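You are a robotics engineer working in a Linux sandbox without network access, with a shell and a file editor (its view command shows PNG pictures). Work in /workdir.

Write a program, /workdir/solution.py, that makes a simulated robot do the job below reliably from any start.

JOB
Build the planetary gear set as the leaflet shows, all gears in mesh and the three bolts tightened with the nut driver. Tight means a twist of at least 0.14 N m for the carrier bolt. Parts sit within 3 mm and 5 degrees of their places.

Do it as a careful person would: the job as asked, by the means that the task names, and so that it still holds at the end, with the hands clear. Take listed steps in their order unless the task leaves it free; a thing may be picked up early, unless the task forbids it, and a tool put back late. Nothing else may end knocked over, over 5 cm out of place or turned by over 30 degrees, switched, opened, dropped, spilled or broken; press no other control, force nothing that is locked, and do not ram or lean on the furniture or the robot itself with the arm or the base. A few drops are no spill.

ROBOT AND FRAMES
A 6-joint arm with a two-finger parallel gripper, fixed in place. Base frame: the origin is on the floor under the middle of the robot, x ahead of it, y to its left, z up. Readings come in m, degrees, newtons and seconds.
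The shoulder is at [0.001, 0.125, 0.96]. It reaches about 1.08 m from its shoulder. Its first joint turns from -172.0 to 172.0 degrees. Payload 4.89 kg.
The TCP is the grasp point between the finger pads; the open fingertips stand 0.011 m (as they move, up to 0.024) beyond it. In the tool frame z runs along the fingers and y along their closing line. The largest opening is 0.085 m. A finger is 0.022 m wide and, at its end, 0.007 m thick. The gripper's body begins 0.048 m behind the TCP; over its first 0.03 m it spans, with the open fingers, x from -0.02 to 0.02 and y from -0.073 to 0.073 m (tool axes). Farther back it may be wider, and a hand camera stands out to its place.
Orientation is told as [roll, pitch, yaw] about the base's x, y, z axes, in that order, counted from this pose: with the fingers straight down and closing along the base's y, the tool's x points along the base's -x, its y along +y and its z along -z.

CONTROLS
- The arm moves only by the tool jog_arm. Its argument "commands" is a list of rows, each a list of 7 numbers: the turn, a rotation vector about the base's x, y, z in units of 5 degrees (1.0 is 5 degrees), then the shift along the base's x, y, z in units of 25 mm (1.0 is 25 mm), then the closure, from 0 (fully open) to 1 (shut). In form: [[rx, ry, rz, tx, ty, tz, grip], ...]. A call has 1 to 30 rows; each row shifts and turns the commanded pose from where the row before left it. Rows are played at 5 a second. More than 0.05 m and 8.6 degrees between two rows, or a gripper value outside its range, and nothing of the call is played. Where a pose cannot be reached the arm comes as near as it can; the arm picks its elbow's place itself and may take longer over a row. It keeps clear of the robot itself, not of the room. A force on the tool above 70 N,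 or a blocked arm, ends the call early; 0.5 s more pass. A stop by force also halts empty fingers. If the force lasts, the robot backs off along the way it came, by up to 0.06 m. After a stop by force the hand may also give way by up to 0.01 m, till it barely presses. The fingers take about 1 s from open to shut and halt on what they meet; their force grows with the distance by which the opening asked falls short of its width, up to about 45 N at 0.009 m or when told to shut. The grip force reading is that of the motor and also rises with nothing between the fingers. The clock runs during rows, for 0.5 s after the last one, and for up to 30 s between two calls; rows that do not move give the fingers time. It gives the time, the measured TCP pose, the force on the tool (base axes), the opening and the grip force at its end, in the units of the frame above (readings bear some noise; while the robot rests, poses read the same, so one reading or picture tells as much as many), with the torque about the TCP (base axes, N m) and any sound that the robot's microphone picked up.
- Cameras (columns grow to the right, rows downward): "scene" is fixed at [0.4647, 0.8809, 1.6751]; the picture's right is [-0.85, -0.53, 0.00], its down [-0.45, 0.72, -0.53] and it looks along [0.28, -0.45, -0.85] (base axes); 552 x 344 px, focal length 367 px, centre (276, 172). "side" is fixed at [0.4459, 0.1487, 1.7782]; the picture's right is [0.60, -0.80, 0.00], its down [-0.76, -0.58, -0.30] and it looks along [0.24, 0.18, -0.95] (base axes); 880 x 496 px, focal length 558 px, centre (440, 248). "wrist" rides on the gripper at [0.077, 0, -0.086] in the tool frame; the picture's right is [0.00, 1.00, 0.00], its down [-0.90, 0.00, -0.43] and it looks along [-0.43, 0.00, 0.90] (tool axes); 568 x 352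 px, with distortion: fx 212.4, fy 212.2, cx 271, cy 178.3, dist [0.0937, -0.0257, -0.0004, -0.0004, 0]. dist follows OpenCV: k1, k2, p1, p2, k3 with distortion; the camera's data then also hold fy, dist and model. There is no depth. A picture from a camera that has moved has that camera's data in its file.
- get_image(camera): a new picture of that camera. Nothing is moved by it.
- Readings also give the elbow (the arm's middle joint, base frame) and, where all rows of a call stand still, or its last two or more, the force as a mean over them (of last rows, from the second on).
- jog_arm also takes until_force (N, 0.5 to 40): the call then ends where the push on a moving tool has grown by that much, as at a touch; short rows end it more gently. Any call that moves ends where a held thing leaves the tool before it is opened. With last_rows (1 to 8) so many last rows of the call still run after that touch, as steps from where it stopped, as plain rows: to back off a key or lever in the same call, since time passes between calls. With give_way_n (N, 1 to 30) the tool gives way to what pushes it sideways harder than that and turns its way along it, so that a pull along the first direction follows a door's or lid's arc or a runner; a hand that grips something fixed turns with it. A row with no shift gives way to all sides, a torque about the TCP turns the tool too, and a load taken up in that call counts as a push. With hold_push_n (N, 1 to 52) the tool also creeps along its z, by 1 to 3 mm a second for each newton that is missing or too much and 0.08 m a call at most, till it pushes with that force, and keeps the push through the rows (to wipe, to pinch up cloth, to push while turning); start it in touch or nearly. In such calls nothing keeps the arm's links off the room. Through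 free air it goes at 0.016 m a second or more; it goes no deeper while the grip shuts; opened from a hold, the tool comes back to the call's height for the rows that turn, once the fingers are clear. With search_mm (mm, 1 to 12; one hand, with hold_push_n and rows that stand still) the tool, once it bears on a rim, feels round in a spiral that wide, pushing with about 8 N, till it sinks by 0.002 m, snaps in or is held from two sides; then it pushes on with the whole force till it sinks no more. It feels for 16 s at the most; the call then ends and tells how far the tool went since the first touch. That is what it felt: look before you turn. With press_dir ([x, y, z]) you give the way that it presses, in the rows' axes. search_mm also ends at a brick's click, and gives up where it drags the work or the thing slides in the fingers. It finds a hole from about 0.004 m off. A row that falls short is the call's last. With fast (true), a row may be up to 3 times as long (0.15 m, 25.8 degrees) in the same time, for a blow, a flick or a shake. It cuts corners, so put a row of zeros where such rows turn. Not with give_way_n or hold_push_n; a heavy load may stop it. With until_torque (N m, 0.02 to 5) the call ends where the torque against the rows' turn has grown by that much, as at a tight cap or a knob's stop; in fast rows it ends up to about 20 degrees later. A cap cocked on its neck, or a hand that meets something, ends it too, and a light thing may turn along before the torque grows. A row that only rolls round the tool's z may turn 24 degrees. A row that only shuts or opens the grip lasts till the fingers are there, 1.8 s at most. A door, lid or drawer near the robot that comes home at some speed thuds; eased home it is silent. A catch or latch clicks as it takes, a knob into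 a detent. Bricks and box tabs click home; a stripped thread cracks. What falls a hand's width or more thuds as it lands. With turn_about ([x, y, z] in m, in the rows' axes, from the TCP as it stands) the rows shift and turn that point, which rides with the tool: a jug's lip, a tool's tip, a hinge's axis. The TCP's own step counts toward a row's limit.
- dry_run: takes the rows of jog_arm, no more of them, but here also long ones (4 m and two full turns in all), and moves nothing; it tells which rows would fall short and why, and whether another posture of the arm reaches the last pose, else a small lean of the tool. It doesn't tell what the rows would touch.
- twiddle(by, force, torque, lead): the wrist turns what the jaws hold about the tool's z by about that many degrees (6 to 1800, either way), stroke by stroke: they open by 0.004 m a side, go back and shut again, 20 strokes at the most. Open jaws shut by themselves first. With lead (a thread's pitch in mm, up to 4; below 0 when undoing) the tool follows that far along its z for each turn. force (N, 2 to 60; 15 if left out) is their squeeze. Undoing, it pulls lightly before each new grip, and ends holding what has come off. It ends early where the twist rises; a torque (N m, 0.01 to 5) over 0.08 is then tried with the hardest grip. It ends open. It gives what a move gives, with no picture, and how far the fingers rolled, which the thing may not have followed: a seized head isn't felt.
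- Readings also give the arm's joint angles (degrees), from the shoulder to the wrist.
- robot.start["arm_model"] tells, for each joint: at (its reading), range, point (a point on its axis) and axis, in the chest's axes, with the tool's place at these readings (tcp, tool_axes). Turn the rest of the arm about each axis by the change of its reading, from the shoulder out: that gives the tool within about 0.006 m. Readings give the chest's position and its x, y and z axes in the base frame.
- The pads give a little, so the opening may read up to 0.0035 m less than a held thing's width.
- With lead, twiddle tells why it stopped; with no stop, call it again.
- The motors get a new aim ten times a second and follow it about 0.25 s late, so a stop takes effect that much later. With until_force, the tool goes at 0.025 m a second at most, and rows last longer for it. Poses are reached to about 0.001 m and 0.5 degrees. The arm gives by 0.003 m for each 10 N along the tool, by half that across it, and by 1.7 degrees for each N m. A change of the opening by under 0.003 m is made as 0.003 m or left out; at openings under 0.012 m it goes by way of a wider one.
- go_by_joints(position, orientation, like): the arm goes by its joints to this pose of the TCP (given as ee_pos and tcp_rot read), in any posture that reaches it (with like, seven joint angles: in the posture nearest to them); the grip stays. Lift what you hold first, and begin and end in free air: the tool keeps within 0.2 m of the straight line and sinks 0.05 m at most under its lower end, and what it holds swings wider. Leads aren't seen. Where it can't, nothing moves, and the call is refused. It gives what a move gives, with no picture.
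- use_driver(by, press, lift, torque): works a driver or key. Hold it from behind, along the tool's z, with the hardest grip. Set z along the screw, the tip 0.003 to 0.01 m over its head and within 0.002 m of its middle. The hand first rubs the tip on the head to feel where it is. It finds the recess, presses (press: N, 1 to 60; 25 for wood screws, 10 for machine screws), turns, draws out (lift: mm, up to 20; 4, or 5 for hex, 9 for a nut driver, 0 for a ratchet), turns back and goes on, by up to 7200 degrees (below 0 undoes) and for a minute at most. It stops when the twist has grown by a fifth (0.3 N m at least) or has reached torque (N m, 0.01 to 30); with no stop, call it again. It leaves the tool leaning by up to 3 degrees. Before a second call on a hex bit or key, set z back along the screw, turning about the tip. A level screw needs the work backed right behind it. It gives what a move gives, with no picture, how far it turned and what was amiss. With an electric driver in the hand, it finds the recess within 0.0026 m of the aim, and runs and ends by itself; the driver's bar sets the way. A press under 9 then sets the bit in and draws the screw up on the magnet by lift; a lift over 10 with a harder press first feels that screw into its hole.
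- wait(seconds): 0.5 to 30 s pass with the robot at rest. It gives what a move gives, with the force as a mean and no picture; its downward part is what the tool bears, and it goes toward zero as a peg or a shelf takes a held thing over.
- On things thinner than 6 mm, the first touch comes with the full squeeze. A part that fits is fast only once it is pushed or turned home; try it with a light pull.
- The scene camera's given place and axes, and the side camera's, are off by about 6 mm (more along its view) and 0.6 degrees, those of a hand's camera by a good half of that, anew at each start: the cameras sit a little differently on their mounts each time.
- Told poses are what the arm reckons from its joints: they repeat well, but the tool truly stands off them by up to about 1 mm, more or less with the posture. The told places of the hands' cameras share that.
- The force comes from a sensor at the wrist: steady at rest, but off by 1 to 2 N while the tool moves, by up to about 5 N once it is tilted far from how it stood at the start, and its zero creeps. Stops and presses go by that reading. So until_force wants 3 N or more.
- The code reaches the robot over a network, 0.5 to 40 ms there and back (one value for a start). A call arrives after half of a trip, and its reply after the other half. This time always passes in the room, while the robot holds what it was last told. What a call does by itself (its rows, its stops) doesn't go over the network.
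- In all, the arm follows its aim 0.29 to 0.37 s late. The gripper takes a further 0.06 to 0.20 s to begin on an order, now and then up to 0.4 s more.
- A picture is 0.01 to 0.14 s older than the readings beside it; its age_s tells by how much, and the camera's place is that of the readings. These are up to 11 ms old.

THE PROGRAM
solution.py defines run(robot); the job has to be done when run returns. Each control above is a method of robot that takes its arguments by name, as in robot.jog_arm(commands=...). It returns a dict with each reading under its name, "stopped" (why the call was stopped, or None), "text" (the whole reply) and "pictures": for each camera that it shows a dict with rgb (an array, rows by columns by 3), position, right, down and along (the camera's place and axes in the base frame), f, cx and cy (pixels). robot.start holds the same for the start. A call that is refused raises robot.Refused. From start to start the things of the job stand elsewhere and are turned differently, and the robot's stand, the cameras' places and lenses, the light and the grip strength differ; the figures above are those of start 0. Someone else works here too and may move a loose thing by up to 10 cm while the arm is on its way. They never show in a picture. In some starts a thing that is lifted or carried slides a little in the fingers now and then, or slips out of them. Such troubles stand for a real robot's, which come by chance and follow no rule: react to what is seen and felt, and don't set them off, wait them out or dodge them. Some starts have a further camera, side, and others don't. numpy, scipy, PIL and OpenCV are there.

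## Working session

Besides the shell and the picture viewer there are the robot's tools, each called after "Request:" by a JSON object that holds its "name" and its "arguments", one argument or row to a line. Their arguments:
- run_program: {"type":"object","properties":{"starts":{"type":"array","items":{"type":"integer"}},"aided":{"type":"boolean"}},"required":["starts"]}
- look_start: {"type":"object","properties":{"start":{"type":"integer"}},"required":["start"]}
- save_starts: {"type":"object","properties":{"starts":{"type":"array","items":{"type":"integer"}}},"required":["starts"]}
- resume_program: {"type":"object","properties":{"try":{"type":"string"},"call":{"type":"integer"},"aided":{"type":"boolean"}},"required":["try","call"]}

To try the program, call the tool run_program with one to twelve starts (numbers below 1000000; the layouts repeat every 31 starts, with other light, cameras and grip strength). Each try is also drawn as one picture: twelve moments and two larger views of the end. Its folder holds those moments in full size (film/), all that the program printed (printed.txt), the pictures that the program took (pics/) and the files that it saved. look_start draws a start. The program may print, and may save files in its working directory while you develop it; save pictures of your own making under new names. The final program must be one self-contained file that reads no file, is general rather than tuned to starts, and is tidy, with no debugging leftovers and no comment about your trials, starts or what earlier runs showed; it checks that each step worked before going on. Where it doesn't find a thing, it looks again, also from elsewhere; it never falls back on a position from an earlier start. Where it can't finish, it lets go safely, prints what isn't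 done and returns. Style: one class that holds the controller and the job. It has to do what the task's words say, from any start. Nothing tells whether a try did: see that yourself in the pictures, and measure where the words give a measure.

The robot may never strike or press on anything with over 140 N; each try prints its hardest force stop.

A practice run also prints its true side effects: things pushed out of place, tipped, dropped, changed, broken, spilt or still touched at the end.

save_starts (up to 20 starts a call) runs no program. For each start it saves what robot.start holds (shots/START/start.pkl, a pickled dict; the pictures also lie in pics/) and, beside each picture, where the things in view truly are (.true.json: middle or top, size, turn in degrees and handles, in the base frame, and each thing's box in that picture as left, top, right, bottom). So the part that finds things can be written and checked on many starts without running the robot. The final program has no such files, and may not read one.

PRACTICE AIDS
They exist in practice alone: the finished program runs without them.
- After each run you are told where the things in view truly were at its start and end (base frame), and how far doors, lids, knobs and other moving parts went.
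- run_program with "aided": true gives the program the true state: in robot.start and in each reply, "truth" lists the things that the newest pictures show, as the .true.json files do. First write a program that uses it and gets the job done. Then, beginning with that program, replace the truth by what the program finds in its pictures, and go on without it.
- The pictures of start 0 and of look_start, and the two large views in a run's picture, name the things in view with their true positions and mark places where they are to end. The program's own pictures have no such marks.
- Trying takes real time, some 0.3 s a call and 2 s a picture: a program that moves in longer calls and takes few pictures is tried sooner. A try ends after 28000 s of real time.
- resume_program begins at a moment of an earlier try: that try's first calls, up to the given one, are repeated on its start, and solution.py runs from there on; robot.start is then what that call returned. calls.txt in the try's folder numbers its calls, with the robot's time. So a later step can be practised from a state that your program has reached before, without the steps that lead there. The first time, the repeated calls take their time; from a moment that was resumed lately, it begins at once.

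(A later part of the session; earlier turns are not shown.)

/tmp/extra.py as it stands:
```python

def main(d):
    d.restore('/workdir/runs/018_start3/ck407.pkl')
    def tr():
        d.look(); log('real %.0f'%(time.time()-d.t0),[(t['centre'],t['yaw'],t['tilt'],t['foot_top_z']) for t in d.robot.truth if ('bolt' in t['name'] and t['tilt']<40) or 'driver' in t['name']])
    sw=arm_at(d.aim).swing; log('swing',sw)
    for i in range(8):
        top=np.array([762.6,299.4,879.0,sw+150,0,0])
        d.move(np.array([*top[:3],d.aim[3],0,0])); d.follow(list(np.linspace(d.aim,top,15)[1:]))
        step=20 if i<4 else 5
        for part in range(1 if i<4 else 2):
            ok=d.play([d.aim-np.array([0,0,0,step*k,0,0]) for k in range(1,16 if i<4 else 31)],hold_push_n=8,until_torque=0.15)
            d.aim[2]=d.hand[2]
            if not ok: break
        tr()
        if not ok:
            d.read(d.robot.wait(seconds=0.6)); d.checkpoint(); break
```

```bash
cd /workdir; cut -c1-330 runs/020_start3/log.txt
```

```text
swing 12.671224843656457
   #408 jog 2  t=660 [762.5 299.4 878.7] [31.   0.1  0. ] F [-0.4, -0.3, -0.9] M [0.04, -0.09, -0.02] op 29.6 36.6    
   #409 jog 15  t=663 [762.6 299.5 879.1] [162.3   0.1   0.3] F [-0.7, 0.4, -0.9] M [-0.06, -0.12, -0.02] op 29.6 37.1    
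   #410 jog 15 {'hold_push_n': 8, 'until_torque': 0.15} t=667 [763.3 299.8 867.8] [-137.6    0.2    0. ] F [-0.7, 0.0, 7.3] M [-0.08, 0.01, 0.0] op 29.6 36.6    
real 28 [([0.763, 0.299, 0.835], 157.0, 0, [0.782, 0.888])]
   #412 jog 2  t=668 [762.9 299.8 874.8] [-137.8    0.3    0. ] F [-0.4, 0.5, -1.3] M [-0.08, -0.07, -0.02] op 29.6 36.5    
   #413 jog 15  t=672 [762.4 299.4 878. ] [162.7   0.    0.2] F [-0.5, 0.3, -1.6] M [-0.03, -0.09, -0.03] op 29.6 36.8    
   #414 jog 15 {'hold_push_n': 8, 'until_torque': 0.15} t=676 [763.1 299.5 873.8] [-137.4    0.2   -0.1] F [-1.6, 0.0, 7.6] M [-0.13, 0.01, 0.0] op 29.6 36.7    
real 64 [([0.763, 0.3, 0.776], 11.0, 0, [0.764, 0.789]), ([0.762, 0.299, 0.841], 157.0, 0, [0.788, 0.894])]
   #416 jog 2  t=677 [762.9 299.6 874.9] [-137.5    0.2   -0.1] F [-0.4, 0.5, -1.2] M [-0.07, -0.08, -0.02] op 29.6 36.7    
   #417 jog 15  t=680 [762.8 299.5 877.8] [162.8  -0.1   0. ] F [-0.9, 0.3, -1.8] M [-0.04, -0.15, -0.02] op 29.6 36.9    
   #418 jog 15 {'hold_push_n': 8, 'until_torque': 0.15} t=684 [763.1 299.8 866.1] [-137.4    0.    -0.1] F [-1.8, -0.1, 5.7] M [-0.08, 0.0, -0.01] op 29.6 36.8    
real 95 [([0.762, 0.299, 0.833], 157.0, 0, [0.78, 0.886])]
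   #420 jog 2  t=685 [762.7 299.6 874.8] [-137.5    0.    -0.1] F [-0.6, 0.7, -1.4] M [-0.09, -0.1, -0.04] op 29.6 36.3    
   #421 jog 15  t=689 [763.3 299.2 878.4] [162.5   0.    0.2] F [-0.5, 0.6, -1.2] M [-0.08, -0.09, -0.03] op 29.6 37.0    
   #422 jog 15 {'hold_push_n': 8, 'until_torque': 0.15} t=692 [763.  299.7 872.1] [-137.5    0.2    0. ] F [-1.9, 0.2, 6.8] M [-0.14, 0.02, 0.01] op 29.6 37.1    
real 127 [([0.763, 0.3, 0.775], -156.0, 0, [0.762, 0.788]), ([0.762, 0.299, 0.839], 157.0, 1, [0.786, 0.892])]
   #424 jog 2  t=694 [762.1 299.3 874.9] [-137.2    0.2    0. ] F [-0.1, 0.4, -1.7] M [-0.05, -0.03, -0.02] op 29.6 36.9    
   #425 jog 15  t=697 [762.2 299.3 877.6] [162.8   0.2   0.3] F [0.0, 0.2, -1.5] M [-0.02, -0.02, -0.04] op 29.6 36.8    
   #426 jog 30 {'hold_push_n': 8, 'until_torque': 0.15} t=704 [762.4 299.6 865. ] [12.6  0.   0.1] F [-2.3, -0.1, 7.2] M [-0.08, 0.02, 0.0] op 29.6 36.8    
   #427 jog 30 {'hold_push_n': 8, 'until_torque': 0.15} t=711 [762.8 300.  864.6] [-137.1    0.3    0.2] F [0.5, 0.7, 8.7] M [-0.03, 0.04, 0.0] op 29.6 36.8    
real 228 [([0.762, 0.299, 0.832], 157.0, 1, [0.779, 0.885])]
   #429 jog 2  t=712 [761.9 299.4 874.4] [-137.     0.2    0.2] F [-0.2, 0.4, -1.8] M [-0.04, -0.05, -0.03] op 29.6 36.7    
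   #430 jog 15  t=716 [762.4 299.1 877. ] [162.7  -0.1   0.1] F [-0.1, 0.3, -1.3] M [-0.04, -0.02, -0.02] op 29.6 37.1    
   #431 jog 30 {'hold_push_n': 8, 'until_torque': 0.15} t=722 [762.7 299.1 871.1] [12.8  0.1  0.2] F [-1.4, -0.1, 7.1] M [-0.07, 0.06, 0.0] op 29.6 36.5    
   #432 jog 30 {'hold_push_n': 8, 'until_torque': 0.15} t=729 [762.7 299.1 870.7] [-137.1    0.3   -0.1] F [-0.8, 0.7, 8.8] M [-0.07, 0.0, 0.0] op 29.6 36.6    
real 325 [([0.763, 0.3, 0.773], -5.0, 0, [0.761, 0.786]), ([0.762, 0.299, 0.838], 157.0, 1, [0.785, 0.891])]
   #434 jog 2  t=730 [762.6 299.3 874.3] [-137.2    0.3   -0.1] F [-0.4, 0.1, -1.0] M [0.0, -0.08, -0.02] op 29.6 37.3    
   #435 jog 15  t=734 [762.6 299.4 876.9] [162.7   0.1   0.3] F [-0.1, 0.4, -0.7] M [-0.06, -0.03, -0.02] op 29.6 37.0    
   #436 jog 30 {'hold_push_n': 8, 'until_torque': 0.15} t=740 [762.5 299.3 870.4] [12.7 -0.1  0.1] F [-0.7, 0.3, 6.6] M [-0.01, -0.07, -0.02] op 29.6 36.6    
   #437 jog 30 {'hold_push_n': 8, 'until_torque': 0.15} t=747 [763.2 299.9 862.9] [-136.    -0.1    0.1] F [-0.1, 0.3, -0.9] M [0.02, -0.08, -0.02] op 29.6 36.8 stopped in row 30: the torque grew by the amount asked   
real 428 [([0.762, 0.299, 0.83], 158.0, 0, [0.777, 0.883])]
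   #439 wai 0 {'seconds': 0.6} t=749 [763.2 299.9 863. ] [-135.8   -0.1    0.1] F [-0.3, 0.2, -1.3] M [-0.03, -0.07, -0.01] op 29.6 36.8    : [[1.0, 0.0, 0.0], [0.0, 1.0, 0.0], [0.0, 0.0, 1.0]]
CK 439
END real 436s cpu 1s
```

```bash
cd /workdir && ls && wc -l src/*.py dev/*.py && cat mk.sh dev/res.sh dev/lg.sh
```

```text
dev
lib0.py
mk.sh
pics
runs
shots
show_truth.py
solution.py
src
start0
summ.py
   93 src/a_geometry.py
  121 src/b_parts.py
  219 src/c_vision.py
  181 src/d_survey.py
  156 src/e_robot.py
   70 src/f_grasps.py
  482 src/g_builder.py
   33 dev/base0.py
   48 dev/base1.py
   38 dev/geofit.py
   69 dev/meas.py
   27 dev/off.py
   41 dev/replay.py
   22 dev/tsurvey.py
    7 dev/va.py
  108 dev/wrap.py
 1715 total
#!/bin/bash
# mk.sh final | dev [extra.py]
cd /workdir
python3 - "$@" <<'PY'
import sys,glob
src='\n'.join(open(f).read().strip('\n')+'\n\n' for f in sorted(glob.glob('src/*.py'))).rstrip('\n')+'\n'
if sys.argv[1]=='dev':
    src+=open('dev/wrap.py').read()
    if len(sys.argv)>2: src+=open(sys.argv[2]).read()
compile(src,'solution.py','exec'); open('solution.py','w').write(src)
PY
#!/bin/bash
# res.sh RUN CALL [extra body file]: dev build which resumes from a checkpoint
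cd /workdir; R=$(ls -d runs/$1*); { echo; echo "def main(d):"; echo "    d.restore('/workdir/$R/ck$2.pkl')"; if [ -n "$3" ]; then sed 's/^/    /' $3; else echo "    d.build()"; fi; } > /tmp/extra.py; ./mk.sh dev /tmp/extra.py; echo $R
#!/bin/bash
# lg.sh RUN : key lines
grep -v '^   #' /workdir/runs/$1*/log.txt | grep -v '^STOCK' | cut -c1-200
```

```bash
cd /workdir && cat src/a_geometry.py src/b_parts.py
```

```text
"""Builds the planetary gear set of the leaflet with a six-joint arm and its wrist camera.

Lengths are in millimetres and angles in degrees.  A hand pose is the array
[x, y, z, yaw, pitch, roll] of the TCP; a positive pitch lifts the camera over the fingers.
A part's pose is its origin, in the middle of its underside, and its axes.
"""
import functools
import itertools
from types import SimpleNamespace as Record

import cv2
import numpy as np
from scipy import ndimage, optimize
from scipy.spatial.transform import Rotation

ORIGIN = np.zeros(3)
UP = np.array([0.0, 0.0, 1.0])
FINGERS_DOWN = np.diag([-1.0, 1.0, -1.0])
NOMINAL_BENCH_HEIGHT = 740.0


# ---------------------------------------------------------------- geometry

def changed(record, **fields):
    return Record(**{**vars(record), **fields})


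def wrap(angle, period=360.0):
    return (angle + period / 2) % period - period / 2


def heading(angle):
    """Level unit vectors at these angles about the vertical."""
    angle = np.radians(angle)
    return np.stack([np.cos(angle), np.sin(angle), np.zeros_like(angle)], axis=-1)


def bearing(vector):
    return np.degrees(np.arctan2(vector[..., 1], vector[..., 0]))


def unit(vector):
    return vector / np.maximum(np.linalg.norm(vector, axis=-1, keepdims=True), 1e-9)


def level_gap(first, second):
    return np.linalg.norm(np.asarray(first)[..., :2] - np.asarray(second)[..., :2], axis=-1)


def turned(yaw=0.0, pitch=0.0, roll=0.0):
    return Rotation.from_euler("xyz", [roll, pitch, yaw], degrees=True).as_matrix()


def frame(origin, axes=None):
    return Record(origin=np.array(origin, float), axes=np.eye(3) if axes is None else axes)


def hand_frame(hand):
    return frame(hand[:3], turned(*hand[3:]) @ FINGERS_DOWN)


def to_world(pose, points):
    return np.asarray(points, float) @ pose.axes.T + pose.origin


def compose(outer, inner):
    return frame(to_world(outer, inner.origin), outer.axes @ inner.axes)


def relative(outer, pose):
    return frame((pose.origin - outer.origin) @ outer.axes, outer.axes.T @ pose.axes)


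def nudged(pose, change, pivot=None):
    """A pose shifted by the first three numbers and turned by the last three, about a pivot or its origin."""
    turn, pivot = Rotation.from_rotvec(change[3:], degrees=True).as_matrix(), pose.origin if pivot is None else pivot
    return frame(pivot + turn @ (pose.origin - pivot) + change[:3], turn @ pose.axes)


def spin_of(pose):
    return float(bearing(pose.axes[:, 0]))


def lean_of(pose):
    return float(np.degrees(np.arccos(np.clip(pose.axes[2, 2], -1, 1))))


def corners(xs, ys, zs):
    return np.array(list(itertools.product(xs, ys, zs)), float)


def circle(radius, z=0.0, count=24):
    return radius * heading(np.arange(count) * 360.0 / count) + z * UP

# ---------------------------------------------------------------- the parts

def solid(radius, bottom, top, weight=1.0, at=ORIGIN, inner=0.0):
    """A cylinder, or with an inner radius a tube; weight is the trust put in its outline."""
    normals = circle(1.0, count=int(np.clip(4 * radius, 16, 80)))
    return Record(middle=at, rim=at + radius * normals, normals=normals, radius=radius, inner=inner,
                  bottom=bottom, top=top, weight=weight, dark=False)


def face(radius, z, weight=1.0, at=ORIGIN):
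    """A circular edge on an upper face."""
    return solid(radius, None, z, weight, at)


def bore(radius, z, weight=1.0, at=ORIGIN):
    """The mouth of a hole, which is darker than its surroundings."""
    return changed(face(radius, z, weight, at), dark=True)


def slab(length, width, top, weight=1.0, at=ORIGIN):
    """A box, of which only the upper edges are looked for."""
    normals = np.repeat(heading(np.arange(4) * 90.0), 16, axis=0)
    along = np.tile(np.linspace(-1, 1, 16), 4)[:, None] * np.cross(UP, normals)
    return Record(middle=at, rim=at + (normals + along) * [length / 2, width / 2, 0], normals=normals,
                  radius=None, inner=0.0, bottom=0.0, top=top, weight=weight, dark=False)


def placed(shape, pose, weight=1.0):
    """The pieces of an upright shape, moved to a pose within another part."""
    lift, level = pose.origin[2], frame(pose.origin * [1, 1, 0], pose.axes)
    return [changed(piece, middle=to_world(level, piece.middle), rim=to_world(level, piece.rim),
                    normals=piece.normals @ pose.axes.T, top=piece.top + lift, weight=piece.weight * weight,
                    bottom=None if piece.bottom is None else piece.bottom + lift) for piece in shape]


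def bodies(shape, pose):
    """The solid pieces of a shape as convex sets of points; a wide tube comes in sectors."""
    sets = []
    for piece in (piece for piece in shape if piece.bottom is not None):
        rims = [piece.rim]
        if piece.inner > 30:
            walls = np.stack([piece.rim, piece.middle + piece.inner * piece.normals], axis=1)
            rims = [np.roll(walls, -first, axis=0)[:5:2].reshape(-1, 3) for first in range(0, len(walls), 4)]
        sets += [to_world(pose, np.vstack([rim + piece.bottom * UP, rim + piece.top * UP])) for rim in rims]
    return sets


def kind_of(name, count, radius, height, shape, **more):
    """A kind of thing.

    period: the turn after which it looks the same, if it is not round.
    colour, band: the colour map in which the survey finds it, between these radii.
    grip: the width that the fingers take, the height of the contact and that of the fingertips.
    side_grip: for a part that may lie on its side, the height from which the fingers take it then.
    """
    traits = dict(period=None, colour="steel", band=(0, radius), grip=None, teeth=None, side_grip=None)
    return Record(name=name, count=count, radius=radius, height=height, shape=shape, **{**traits, **more})


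PINS = 41.25 * heading(np.array([0.0, 120.0, 240.0]))
POSTS = 42.0 * heading(np.array([60.0, 180.0, 300.0]))
CARRIER_FLOOR, GEAR_SEAT, POST_TOP, PIN_TOP = 10.0, 12.0, 31.0, 35.0
BLOCK_TOP, PEG_TOP, RACK_TOP = 9.0, 18.0, 29.0
PEGS = corners((-72, -24, 24, 72), (27,), (0,))
RACK_HOLES = corners((18, 48, 78), (-29,), (0,))
SHANK_LENGTH = 16.0
STAND_RADIUS, STAND_TOP = 40.0, 27.0

CARRIER = kind_of("carrier", 1, 71, PIN_TOP, [
    solid(71, 0, CARRIER_FLOOR, 0), face(70.6, CARRIER_FLOOR, 0.5), solid(5, 0, 24, 0), face(4.75, 24.6),
    *(piece for at in PINS for piece in (solid(5.8, 0, PIN_TOP - 1, 0, at), face(5.85, PIN_TOP - 1, 1, at))),
    *(piece for at in POSTS for piece in (solid(7, 0, POST_TOP, 0, at), face(7, POST_TOP, 0.5, at),
                                          bore(3.1, POST_TOP, 1, at)))], period=120)
WASHER = kind_of("bronze washer", 4, 15, 2, [solid(15, 0, 2, inner=6.8), face(6.8, 2, 0.3)],
                 colour="bronze", grip=(30, 1, -2.5))
NEEDLE = kind_of("needle bearing", 3, 9, 18, [solid(9, 0, 18, inner=6.2), bore(6.2, 18)],
                 colour="brass", grip=(18, 11, 4), side_grip=10.5)
PLANET = kind_of("planet gear", 3, 21, 18, [solid(21, 0, 18, 0, inner=9.4), bore(9.4, 18), face(15.6, 18, 0.3)],
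                 grip=(41.5, 11, 4), teeth=Record(count=15, radii=(17.8,), z=18))
SUN = kind_of("sun gear", 1, 24.5, 56, [solid(24.5, 0, 18, 0), solid(10, 18, 56), solid(11, 38, 52, 0)],
              grip=(22.4, 46, 36), teeth=Record(count=18, radii=(21.5,), z=18))
RING = kind_of("ring gear", 1, 68, 33, [solid(68, 0, 33, inner=65), solid(65, 0, 18, 0, inner=57.5), face(65, 33)],
               colour="dark", band=(58, 69), grip=(4, 27, 20), teeth=Record(count=48, radii=(59.5, 61), z=18))
PLATE = kind_of("carrier plate", 1, 53, 20, [
    solid(53, 0, 5), solid(17, 5, 20, 0.5, inner=11.3), bore(11.3, 20),
    *(face(6.2, 5, 1, at) for at in PINS), *(bore(3.3, 5, 1, at) for at in POSTS)], period=120, grip=(34, 13, 7))
THRUST = kind_of("thrust bearing", 1, 21, 10, [solid(21, 0, 10, inner=11.2), face(11.2, 10)], grip=(42, 6, 2))
BOLT = kind_of("bolt", 3, 6.5, 25, [solid(2.5, 0, SHANK_LENGTH), solid(6.5, SHANK_LENGTH, 17), solid(5.4, 17, 25)],
               colour="brass", band=(0, 9), grip=(10, 22, 18.5), side_grip=19.5)
BOLT_HEAD = BOLT.shape[1:]
DRIVER = kind_of("nut driver", 1, 15, 109, [
    solid(7, 5, 30, 0), solid(3, 30, 52, 0), solid(15, 63, 102), solid(13, 102, 111, 0), face(13, 111)],
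    colour="blue", grip=(30, 88, 68))
BLOCK = kind_of("wooden block", 1, 56, RACK_TOP, [
    slab(210, 110, BLOCK_TOP), slab(94, 30, RACK_TOP, 0.3, RACK_HOLES[1]),
    *(solid(10, 0, PEG_TOP, 0, at) for at in PEGS), *(bore(3.6, RACK_TOP, 2, at) for at in RACK_HOLES)],
    period=360, colour="wood")
KINDS = (BLOCK, CARRIER, RING, PLATE, DRIVER, SUN, PLANET, THRUST, WASHER, NEEDLE, BOLT)


def assembly_shape(fitted, weight=0.5):
    """The carrier with the parts that are fitted to it."""
    return CARRIER.shape + [piece for part in fitted for piece in placed(part.kind.shape, part.seat, weight)]


def middle_of(thing):
    return to_world(thing.pose, thing.kind.height / 2 * UP)


def resting_poses(kind, spot):
    """The ways in which a thing can rest on a spot of a level surface."""
    spins = np.arange(0, kind.period, 6) if kind.period else (0,)
    poses = [] if kind is BOLT else [frame(spot, turned(spin)) for spin in spins]
    if kind is BOLT:
        poses.append(frame(spot + kind.height * UP, turned(pitch=180)))
    if kind.side_grip:
        for direction in np.arange(0, 360 if kind is BOLT else 180, 15):
            axes = turned(direction, 90)
            poses.append(frame(spot + kind.radius * UP - kind.height / 2 * axes[:, 2], axes))
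    return poses
```

```bash
cd /workdir && cat src/g_builder.py
```

```text
# ---------------------------------------------------------------- the controller and the job

class GearSetBuilder:
    """Drives the robot through the leaflet's steps.  A step that goes wrong raises RuntimeError and is tried anew."""

    def __init__(self, robot):
        self.robot = robot
        self.read(robot.start)
        self.aim = self.hand.copy()
        self.closure = 0.0
        self.mount = np.zeros(6)
        self.bench = NOMINAL_BENCH_HEIGHT
        self.chart = chart_of((-1200, -1200), (1260, 1200), 10)
        self.surroundings = np.full(self.chart.size, self.bench, np.float32)
        self.inland = None
        self.things = []
        self.fitted = []
        self.held = None
        self.surveys = 0

    # ------------------------------------------------------------ moving

    def read(self, reply):
        self.reply = reply
        self.hand = unwound(np.concatenate([1000 * np.asarray(reply["ee_pos"]), reply["tcp_rot"][::-1]]))
        self.opening = 1000 * reply["opening"]

    def play(self, path, **options):
        """Plays a row for each hand pose of a path; tells whether the hand got to its end."""
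        rows = []
        for hand in path:
            turn = Rotation.from_matrix(turned(*hand[3:]) @ turned(*self.aim[3:]).T).as_rotvec(degrees=True)
            rows.append([*map(float, turn / 5), *map(float, (hand[:3] - self.aim[:3]) / 25), self.closure])
            self.aim = hand.copy()
        for first in range(0, len(rows), 30):
            self.read(self.robot.jog_arm(commands=rows[first:first + 30], **options))
            if self.held and self.opening < self.held.width - 3.6:
                self.aim, lost, self.held = self.hand.copy(), self.held, None
                raise RuntimeError(f"the {lost.kind.name} slipped out of the fingers")
            if self.reply["stopped"] or "out of reach" in self.reply["text"]:
                self.aim = self.hand.copy()
                return False
        return True

    def line(self, start, goal, step=30.0):
        count = int(max(np.linalg.norm(goal[:3] - start[:3]) / step, np.linalg.norm(goal[3:] - start[3:]) / 7.5)) + 1
        return list(np.linspace(start, goal, count + 1)[1:])

    def follow(self, path):
        """Follows a path through free air, and takes out the drift between the aim and the hand."""
        if not self.play([*path, path[-1]]):
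            raise RuntimeError("the arm was stopped on its way")
        drift = np.concatenate([self.hand[:3] - self.aim[:3], wrap(self.hand[3:] - self.aim[3:])])
        self.aim += 0.6 * drift * (np.abs(drift) > 0.4)

    def move(self, goal, step=30.0):
        self.follow(self.line(self.aim, goal, step))

    def rise(self, height):
        self.move(shifted(self.aim, height * UP), 15)

    def lower(self, height, force=5.0):
        """Lowers the hand to a height or to a touch, and tells how far above that height it ends."""
        goal = np.array([*self.aim[:2], height, *self.aim[3:]])
        if not self.play(self.line(self.aim, goal, 3), until_force=force):
            self.aim = np.array([*goal[:2], self.hand[2], *goal[3:]])
        return self.hand[2] - height

    def load(self):
        """The points of what the hand holds, in the tool frame."""
        return bodies(self.held.kind.shape, self.held.grip) if self.held else []

    def relief(self, without=None):
        return relief_of(self.chart, self.surroundings, [thing for thing in self.things if thing is not without])

    def travel(self, goal):
        """Takes the hand over everything on the bench to a pose in free air."""
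        relief, load, start = self.relief(), self.load(), self.aim
        opening = min(self.opening, FULL_OPENING)
        lowest = np.vstack([*gripper(round(opening)).fingers, *load])

        def height_needed(hand):
            over_parts = self.bench + SUN.height - to_world(hand_frame(hand), lowest)[:, 2].min()
            away = min(level_gap(hand, start), level_gap(hand, goal)) > 70
            return hand[2] + 8 + max(lift_needed(relief, hand, opening, 3, load), over_parts if away else -np.inf)

        path = path_between(start, unwound(goal), height_needed)
        if path is None:
            raise RuntimeError("there is no way for the arm to a pose")
        end = np.array([*goal[:3], *path[-1][3:]])
        self.follow(self.line(start, path[0], 20) + list(path) + self.line(path[-1], end, 20))

    def open_to(self, opening):
        self.closure = float(np.clip(1 - opening / FULL_OPENING, 0, 1))
        self.play([self.aim])

    def let_go(self, play=6.0):
        width, self.held = self.held.width, None
        self.open_to(width + play)

    # ------------------------------------------------------------ looking

    def look(self):
        """A view of the wrist camera, in which the gripper hides what lies behind it."""
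        picture = self.robot.get_image(camera="wrist")["pictures"]["wrist"]
        tool, parts = hand_frame(self.hand), gripper(round(self.opening))
        view = hidden(make_view(picture, self.mount), [to_world(tool, points) for points in parts.fingers + parts.linkage])
        return changed(view, tool=tool)

    def look_from(self, hand):
        """A view from a pose, or from as much higher as keeps the hand clear."""
        lift = lift_needed(self.relief(), hand, self.opening, 2, self.load())
        self.travel(shifted(hand, max(lift + 5, 0) * UP))
        return self.look()

    def beside(self, hand):
        """A second pose from which to see what lies under a hand pose."""
        relief = self.relief()
        ahead, left = heading(hand[3]), heading(hand[3] + 90)
        poses = [shifted(hand, shift + 10 * UP) for shift in (60 * ahead, 50 * left, -50 * left, -45 * ahead)]
        poses = [pose for pose in poses if reachable(pose) and reachable(shifted(pose, 40 * UP))] or [shifted(hand, 25 * UP)]
        return min(poses, key=lambda pose: max(lift_needed(relief, pose, self.opening, 2, self.load()), 15))

    def viewpoints(self, views):
        """Hand poses, high over the bench as far as these views show it, that see all of it."""
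        wide = chart_of((-1200, -1200), (1260, 1200), 10)
        bench = wide.points[bare_bench(views, wide, self.bench)]
        if len(bench) == 0:
            raise RuntimeError("the bench is not in sight")
        from_walls = depth_within(wide, area_of(wide, np.vstack([bench, SHOULDER])))
        from_bench = depth_within(wide, ~area_of(wide, bench))
        poses = []
        for radius, step, pitch in ((500, 20, 10), (790, -13, 0)):
            for yaw in np.arange(-150, 150, abs(step))[::np.sign(step)] + (self.surveys * 0.4 * step) % abs(step):
                point = SHOULDER * [1, 1, 0] + radius * heading(yaw) + (self.bench + 230) * UP
                if look_up(wide, from_walls, point) > 70 and look_up(wide, from_bench, point) < 40:
                    poses.append(np.array([*point, yaw, pitch, 0.0]))
        return poses, bench

    def survey(self):
        """Looks over the whole bench and notes where everything is."""
        self.open_to(FULL_OPENING)
        scene, views, visited = make_view(self.robot.start["pictures"]["scene"], np.zeros(6)), [], []
        for _ in range(3):
            poses, bench = self.viewpoints([scene] + views)
            for pose in poses:
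                if not any(np.allclose(pose, other) for other in visited):
                    self.travel(pose)
                    views.append(self.look())
                    visited.append(pose)
        self.surveys += 1
        self.chart = chart_of(bench.min(axis=0) - 80, bench.max(axis=0) + 80, 2.0)
        self.take_stock(views)
        return views

    def take_stock(self, views):
        """Finds the things in the views, and takes all else that isn't bench for an obstacle."""
        chart = self.chart
        self.things = find_things(views, chart, self.bench, self.fitted)
        bare = bare_bench(views, chart, self.bench)
        top = area_of(chart, chart.points[bare])
        floor = area_of(chart, np.vstack([chart.points[bare], SHOULDER])) & ~top
        for thing in self.things:
            reach = 70 if thing.kind is DRIVER else 14
            footprint = area_of(chart, np.vstack(bodies(thing.shape, thing.pose)))
            bare |= depth_within(chart, ~footprint) < reach
        depth = depth_within(chart, ~bare & ~floor)
        bulky = depth_within(chart, depth < 14) < 16
        self.surroundings = (self.bench + bulky * np.interp(depth, [0, 20, 150], [8, 88, 270])).astype(np.float32)
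        self.inland = depth_within(chart, top)

    def the(self, kind):
        for thing in self.things:
            if thing.kind is kind:
                return thing
        raise RuntimeError(f"the {kind.name} is not in sight")

    def calibrate(self, far_views):
        """Finds the camera's true mount and the bench's height by looking at the carrier from all sides."""
        carrier = self.the(CARRIER)
        outward = bearing(carrier.pose.origin - SHOULDER)
        views, poses = [], []
        for turn, pitch, height in ((0, 0, 130), (-120, 20, 90), (-60, 0, 70), (0, -15, 90), (60, 0, 70), (120, 20, 90)):
            hand = np.array([*(carrier.pose.origin + height * UP + pitch * heading(outward + turn)), outward + turn, pitch, 0])
            views.append(self.look_from(hand))
            found = recognise(views[-1:], CARRIER, CARRIER.shape, self.near(carrier), 14)
            if found.score < 0.4:
                raise RuntimeError("the carrier is not where it was seen")
            poses.append(found.pose)
        for view in best_views(far_views, carrier.pose.origin, 2):
            found = recognise([view], CARRIER, CARRIER.shape, self.near(carrier), 14)
            if found.score > 0.5 and level_gap(found.pose.origin, poses[0].origin) < 10:
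                views.append(view)
                poses.append(found.pose)
        poses = [refine([view], CARRIER.shape, pose, (5, 5, 5, 2, 2, 2)) for view, pose in zip(views, poses)]
        marks = np.vstack([PINS + PIN_TOP * UP, POSTS + POST_TOP * UP, circle(CARRIER.radius, CARRIER_FLOOR, 4)])
        mount, pose = fit_mount(views, poses, marks)
        if score_of([mounted(view, mount) for view in views], CARRIER.shape, pose) < 0.5:
            raise RuntimeError("the views of the carrier don't agree")
        self.mount, self.bench = mount, pose.origin[2]
        self.take_stock([mounted(view, mount) for view in far_views])

    @staticmethod
    def near(thing):
        """Guesses of a thing's pose, turned a little either way."""
        turns = (0, 3, -3) if thing.kind.period else (0,)
        return [nudged(thing.pose, np.array([0, 0, 0, 0, 0, turn])) for turn in turns]

    def floor_under(self, thing):
        others = [other for other in self.things if other is not thing]
        return floor_at(middle_of(thing), self.bench, others) if thing.kind.radius < 30 else self.bench

    def measure(self, thing, views):
        """Finds a thing anew in close views; a small one may turn out to be of the other small kind."""
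        spot = middle_of(thing)
        spot[2] = self.floor_under(thing)
        if thing.kind.side_grip and thing.shape is not BOLT_HEAD:
            rivals = [recognise(views, kind, kind.shape, resting_poses(kind, spot) + [thing.pose] * (kind is thing.kind), 7)
                      for kind in (NEEDLE, BOLT)]
        else:
            rivals = [recognise(views, thing.kind, thing.shape, self.near(thing), 8)]
        found = max(rivals, key=lambda rival: rival.score)
        if found.score < (0.3 if thing.kind.side_grip or thing.kind is RING else 0.4):
            raise RuntimeError(f"the {thing.kind.name} is not where it was seen")
        found = settled(views, found, spot[2])
        if found.kind.teeth:
            found.pose = compose(found.pose, frame(ORIGIN, turned(tooth_phase(views, found.pose, found.kind.teeth)[0])))
        vars(thing).update(vars(found), checked=True)

    # ------------------------------------------------------------ taking and setting down

    def plan_grasp(self, thing):
        floor = min(self.floor_under(thing), self.bench + CARRIER_FLOOR)
        grasp = best_grasp(thing, floor + 0.01, self.relief(without=thing))
        if grasp is None:
            raise RuntimeError(f"the fingers can't get at the {thing.kind.name}")
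        return grasp

    def approach(self, thing):
        """Brings the open hand over a thing, measures the thing from there and gives the way to take it."""
        grasp = self.plan_grasp(thing)
        for _ in range(3):
            self.open_to(max(grasp.opening, 50))
            hover = shifted(grasp.hand, 45 * UP)
            poses = [self.beside(hover)]
            if grasp.purpose == RAISE:
                sides = [shifted(hover, side * heading(hover[3] + 90)) for side in (85, -85)]
                poses = [pose for pose in sides if reachable(shifted(pose, 40 * UP))] or poses
            self.measure(thing, [self.look_from(pose) for pose in (*poses, hover)])
            grasp = self.plan_grasp(thing)
            if np.abs(grasp.hand[3:] - hover[3:]).max() < 32 and level_gap(grasp.hand, hover) < 40:
                break
        return grasp

    def pick(self, thing, grasp):
        self.open_to(grasp.opening)
        self.things = [other for other in self.things if other is not thing]
        self.move(np.array([*grasp.hand[:2], self.aim[2], *grasp.hand[3:]]))
        if self.lower(grasp.hand[2]) > 1.5:
            self.rise(40)
            raise RuntimeError(f"the fingers met something beside the {thing.kind.name}")
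        self.open_to(0)
        if abs(self.opening + 1 - grasp.width) > 3.5:
            self.open_to(grasp.opening)
            self.rise(40)
            raise RuntimeError(f"the fingers missed the {thing.kind.name}")
        tool = hand_frame(self.hand)
        grip = relative(tool, grasp.pose)
        grip.origin[1] -= relative(tool, frame(grasp.point)).origin[1]
        self.held = Record(kind=thing.kind, grip=grip, width=self.opening)
        self.rise(15)

    def free_spots(self, room):
        """Places of the bench that have some room round them and lie well within reach, the nearest first."""
        relief = self.relief()
        space = np.minimum(depth_within(self.chart, relief.layers[0] < self.bench + 1), self.inland - 30)[::10, ::10]
        points = self.chart.points[::10, ::10] + self.bench * UP
        reach = level_gap(points, SHOULDER)
        usable = (space > room) & (reach > 480) & (reach < 830)
        costs = level_gap(points, self.aim) - 5 * np.minimum(space, room + 45)
        return points[usable][np.argsort(costs[usable])]

    def landing(self, hand):
        """A hand pose, moved up or down until the held part or a finger rests on the bench."""
        points = to_world(hand_frame(hand), np.vstack([*gripper(round(self.held.width)).fingers, *self.load()]))
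        return shifted(hand, (self.bench - points[:, 2].min()) * UP)

    def set_down(self, pitch):
        """Sets the held part on a free place from which it can be taken well, with the hand at a pitch."""
        kind, grip, relief = self.held.kind, self.held.grip, self.relief()
        for spot in self.free_spots(kind.radius + 15)[:120:3]:
            outward = bearing(spot - SHOULDER)
            for yaw in sorted(outward + np.arange(0, 360, 30), key=lambda yaw: abs(wrap(yaw - self.aim[3]))):
                hand = np.array([0, 0, 0, yaw, pitch, 0.0])
                hand = self.landing(unwound(shifted(hand, spot - to_world(compose(hand_frame(hand), grip), kind.height / 2 * UP))))
                thing = Record(kind=kind, shape=kind.shape, pose=compose(hand_frame(hand), grip), score=1, checked=True)
                if margin_at(relief, shifted(hand, UP), self.held.width + 12) < 8:
                    continue
                if 75 < lean_of(thing.pose) < 105:
                    ways = [way for way in side_grasps(thing, self.bench + 0.01) if way.purpose == RAISE]
                    if margin_at(relief, ways[0].hand, 30) < 14:
                        continue
                self.travel(shifted(hand, 12 * UP))
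                self.lower(hand[2] - 2, 4)
                self.let_go(12)
                self.things.append(thing)
                self.rise(35)
                return thing
        raise RuntimeError(f"there is no free place for the {kind.name}")

    def stand_in_rack(self):
        """Stands the held bolt in a free hole of the block's rack."""
        block, depth = self.the(BLOCK), 8
        taken = [middle_of(thing) for thing in self.things if thing is not block]
        hole = max(RACK_HOLES, key=lambda hole: min(level_gap(taken, to_world(block.pose, hole)).min(), 40))
        goal = self.way_to_seat(block, frame(hole + (RACK_TOP - depth) * UP), np.arange(0, 360, 10))
        self.views_over(shifted(hand_holding(self.held.grip, compose(block.pose, goal)), 30 * UP), block)
        self.insert(compose(block.pose, goal), depth)
        self.let_go(8)
        pose = compose(block.pose, frame(hole + (RACK_TOP - SHANK_LENGTH) * UP, goal.axes))
        self.things.append(Record(kind=BOLT, shape=BOLT_HEAD, pose=pose, score=1, checked=True))
        self.rise(35)
        return self.things[-1]

    def take(self, kind):
        """Takes a loose part of a kind, first moving it or standing it up if it can't be fitted as it is."""
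        thing = None
        for _ in range(8):
            if thing is None or thing.kind is not kind:
                thing = self.choose(kind)
            grasp = self.approach(thing)
            if thing.kind is not kind:
                continue
            inverted = lean_of(thing.pose) > 135
            self.pick(thing, grasp)
            if grasp.purpose == FIT:
                return
            pitch = grasp.hand[4]
            if grasp.purpose == MOVE:
                thing = self.set_down(pitch - 60 * np.sign(pitch - 1) * inverted)
            elif kind is BOLT:
                thing = self.stand_in_rack()
            else:
                thing = self.set_down(hand_holding(self.held.grip, frame(self.aim[:3]))[4])
        raise RuntimeError(f"the {kind.name} couldn't be brought into the hand")

    def choose(self, kind):
        """The loose thing that is most likely of a kind."""
        likely = [thing for thing in self.things if thing.kind is kind]
        if kind.side_grip:
            likely += [thing for thing in self.things if thing.kind.side_grip and not thing.checked]
        if not likely:
            raise RuntimeError(f"no loose {kind.name} is in sight")
        return min(likely, key=lambda thing: (thing.kind is not kind, thing.score < 0.35, level_gap(thing.pose.origin, SHOULDER)))

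    # ------------------------------------------------------------ fitting

    def way_to_seat(self, base, seat, spins):
        """A seat in a thing, turned by that one of the spins which leaves the hand the most room."""
        relief, opening, options = self.relief(without=base), self.held.width + 6, []
        for spin in spins:
            goal = compose(seat, frame(ORIGIN, turned(spin)))
            hand = hand_holding(self.held.grip, compose(base.pose, goal))
            margin = margin_at(relief, hand, opening)
            if margin:
                cost = crowding(base, hand, opening) + 1 / margin + 0.001 * abs(wrap(hand[3] - bearing(hand[:3] - SHOULDER)))
                options.append((cost, spin, goal))
        if not options:
            raise RuntimeError(f"the hand has no room to seat the {self.held.kind.name}")
        return min(options)[-1]

    def check_grip(self, views):
        """Measures the held part's pose in the fingers."""
        kind, grip = self.held.kind, self.held.grip
        local = suited([changed(view, eye=relative(view.tool, frame(view.eye)).origin, axes=view.axes @ view.tool.axes)
                        for view in views], kind)
        pivot = (fingertip(self.held.width) - 5) * UP
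        guesses, radius, slack = [grip], 3, (2, 2, 0, 0, 0, 2 * (kind is PLATE))
        if kind is RING:
            guesses = [nudged(grip, np.array([0, 0, 0, sag, 0, 0]), pivot) for sag in np.arange(-5, 5.1, 0.5)]
            radius, slack = 1, (0.3, 0.5, 0.2, 2, 1, 1)
        elif kind is DRIVER:
            guesses = [nudged(grip, np.array([0, 0, 0, 0, lean, 0]), pivot) for lean in (0, 2, -2, 4, -4)]
            radius, slack = 1.5, (1, 1, 0.2, 1, 2, 0)
        elif kind is BOLT:
            return
        self.held.grip = refine(local, kind.shape, search(local, kind.shape, guesses, radius, 0.5), slack, pivot)

    def views_over(self, hand, thing):
        """Two views from over a hand pose, in which a thing and the held part are measured."""
        views = [self.look_from(self.beside(hand)), self.look_from(hand)]
        self.check_grip(views)
        views = [hidden(view, [to_world(view.tool, points) for points in self.load()]) for view in views]
        self.measure(thing, views)
        return views

    def planet_phase(self, views):
        """The mean angle by which the fitted planets' teeth stand off the carrier's axes."""
        carrier = self.the(CARRIER)
        phases = [tooth_phase(views, compose(carrier.pose, frame(pin + GEAR_SEAT * UP)), PLANET.teeth) for pin in PINS]
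        teeth = PLANET.teeth.count
        return bearing(sum(clarity * heading(teeth * phase) for phase, clarity in phases)) / teeth

    def bring(self, pose):
        """Moves the held part to a pose, as exactly as the arm's steps allow."""
        goal = hand_holding(self.held.grip, pose)
        goal[3] = self.aim[3] + wrap(goal[3] - self.aim[3])
        for _ in range(3):
            self.move(goal)
            if level_gap(pose.origin, compose(hand_frame(self.hand), self.held.grip).origin) < 0.65:
                break

    def insert(self, seat, depth):
        """Lowers the held part into a seat that it meets at a depth above it, feeling round if it lands on a rim."""
        kind = self.held.kind
        mouth = frame(seat.origin + (depth + 3) * UP, seat.axes)
        height = hand_holding(self.held.grip, seat)[2]
        shifts = np.vstack([ORIGIN, circle(1.0, count=4), circle(1.8, count=6)])
        if abs(self.held.grip.axes[2, 2]) < 0.95 and kind is BOLT:
            shifts = corners((0,), (0, 1.3, -1.3), (0, 1.7, -1.7, 3.4, -3.4, 5.1, -5.1))[:, ::-1]
        for shift in shifts:
            self.bring(frame(mouth.origin + turned(self.aim[3]) @ shift, mouth.axes))
            left = self.lower(height - 1.5, 8) - 1.5
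            if 2 < left < depth - 6:
                left = self.lower(height - 1.5, 15) - 1.5
            if left < 2 or (left < depth - 8 and kind in (WASHER, NEEDLE, PLANET, THRUST)):
                return
            self.move(np.array([*self.aim[:2], height + depth + 3, *self.aim[3:]]))
        raise RuntimeError(f"the {kind.name} doesn't go into its seat")

    def fit(self, kind, seat, depth):
        """Takes a part and puts it into a seat, which is given in the carrier's frame."""
        self.take(kind)
        if kind is RING:
            self.check_grip([self.look()])
        carrier = self.the(CARRIER)
        period = kind.period or (360 / kind.teeth.count if kind.teeth else 5)
        drop = 5.0 if kind is WASHER else 0.0
        goal = self.way_to_seat(carrier, frame(seat.origin + drop * UP, seat.axes), np.arange(0, 360, period))
        hover = hand_holding(self.held.grip, compose(carrier.pose, goal))
        views = self.views_over(shifted(hover, max(depth + 12, 35) * UP), carrier)
        if kind in (SUN, RING):
            ratio = PLANET.teeth.count / kind.teeth.count * (1 if kind is RING else -1)
            goal = compose(goal, frame(ORIGIN, turned(ratio * self.planet_phase(views))))
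        self.insert(compose(carrier.pose, goal), depth - drop)
        self.let_go()
        self.rise(45)
        self.confirm(kind, seat)

    def confirm(self, kind, seat):
        """Sees that a part sits in its seat, and counts it as fitted."""
        carrier, views = self.the(CARRIER), [self.look()]
        shape = assembly_shape(self.fitted) + placed(kind.shape, seat, 0)
        carrier.pose = refine(views, shape, carrier.pose, (2, 2, 0, 0, 0, 2))
        shape = [changed(piece, weight=0) for piece in carrier.shape] + placed(kind.shape, seat)
        pose = refine(suited(views, kind), shape, carrier.pose, (2, 2, 0, 0, 0, 0))
        if score_of(suited(views, kind), shape, pose) < 0.3 or level_gap(pose.origin, carrier.pose.origin) > 2.2:
            raise RuntimeError(f"the {kind.name} doesn't sit in its seat")
        self.fitted.append(Record(kind=kind, seat=seat))
        carrier.shape = assembly_shape(self.fitted)

    # ------------------------------------------------------------ the job

    def steps(self):
        """The leaflet's steps for the parts: the kind, its seat in the carrier and the depth that it slides down."""
        yield WASHER, frame(CARRIER_FLOOR * UP), 15
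        for kind, height, depth in ((WASHER, CARRIER_FLOOR, 25), (NEEDLE, GEAR_SEAT, 23), (PLANET, GEAR_SEAT, 23)):
            yield from ((kind, frame(pin + height * UP), depth) for pin in PINS)
        yield SUN, frame(GEAR_SEAT * UP), 18
        yield RING, frame(CARRIER_FLOOR * UP, turned(3.75)), 20
        yield PLATE, frame(POST_TOP * UP), 37

    def build(self):
        if not self.things:
            self.calibrate(self.survey())
        for kind, seat, depth in list(self.steps())[len(self.fitted):]:
            self.fit(kind, seat, depth)


def run(robot):
    GearSetBuilder(robot).build()
```

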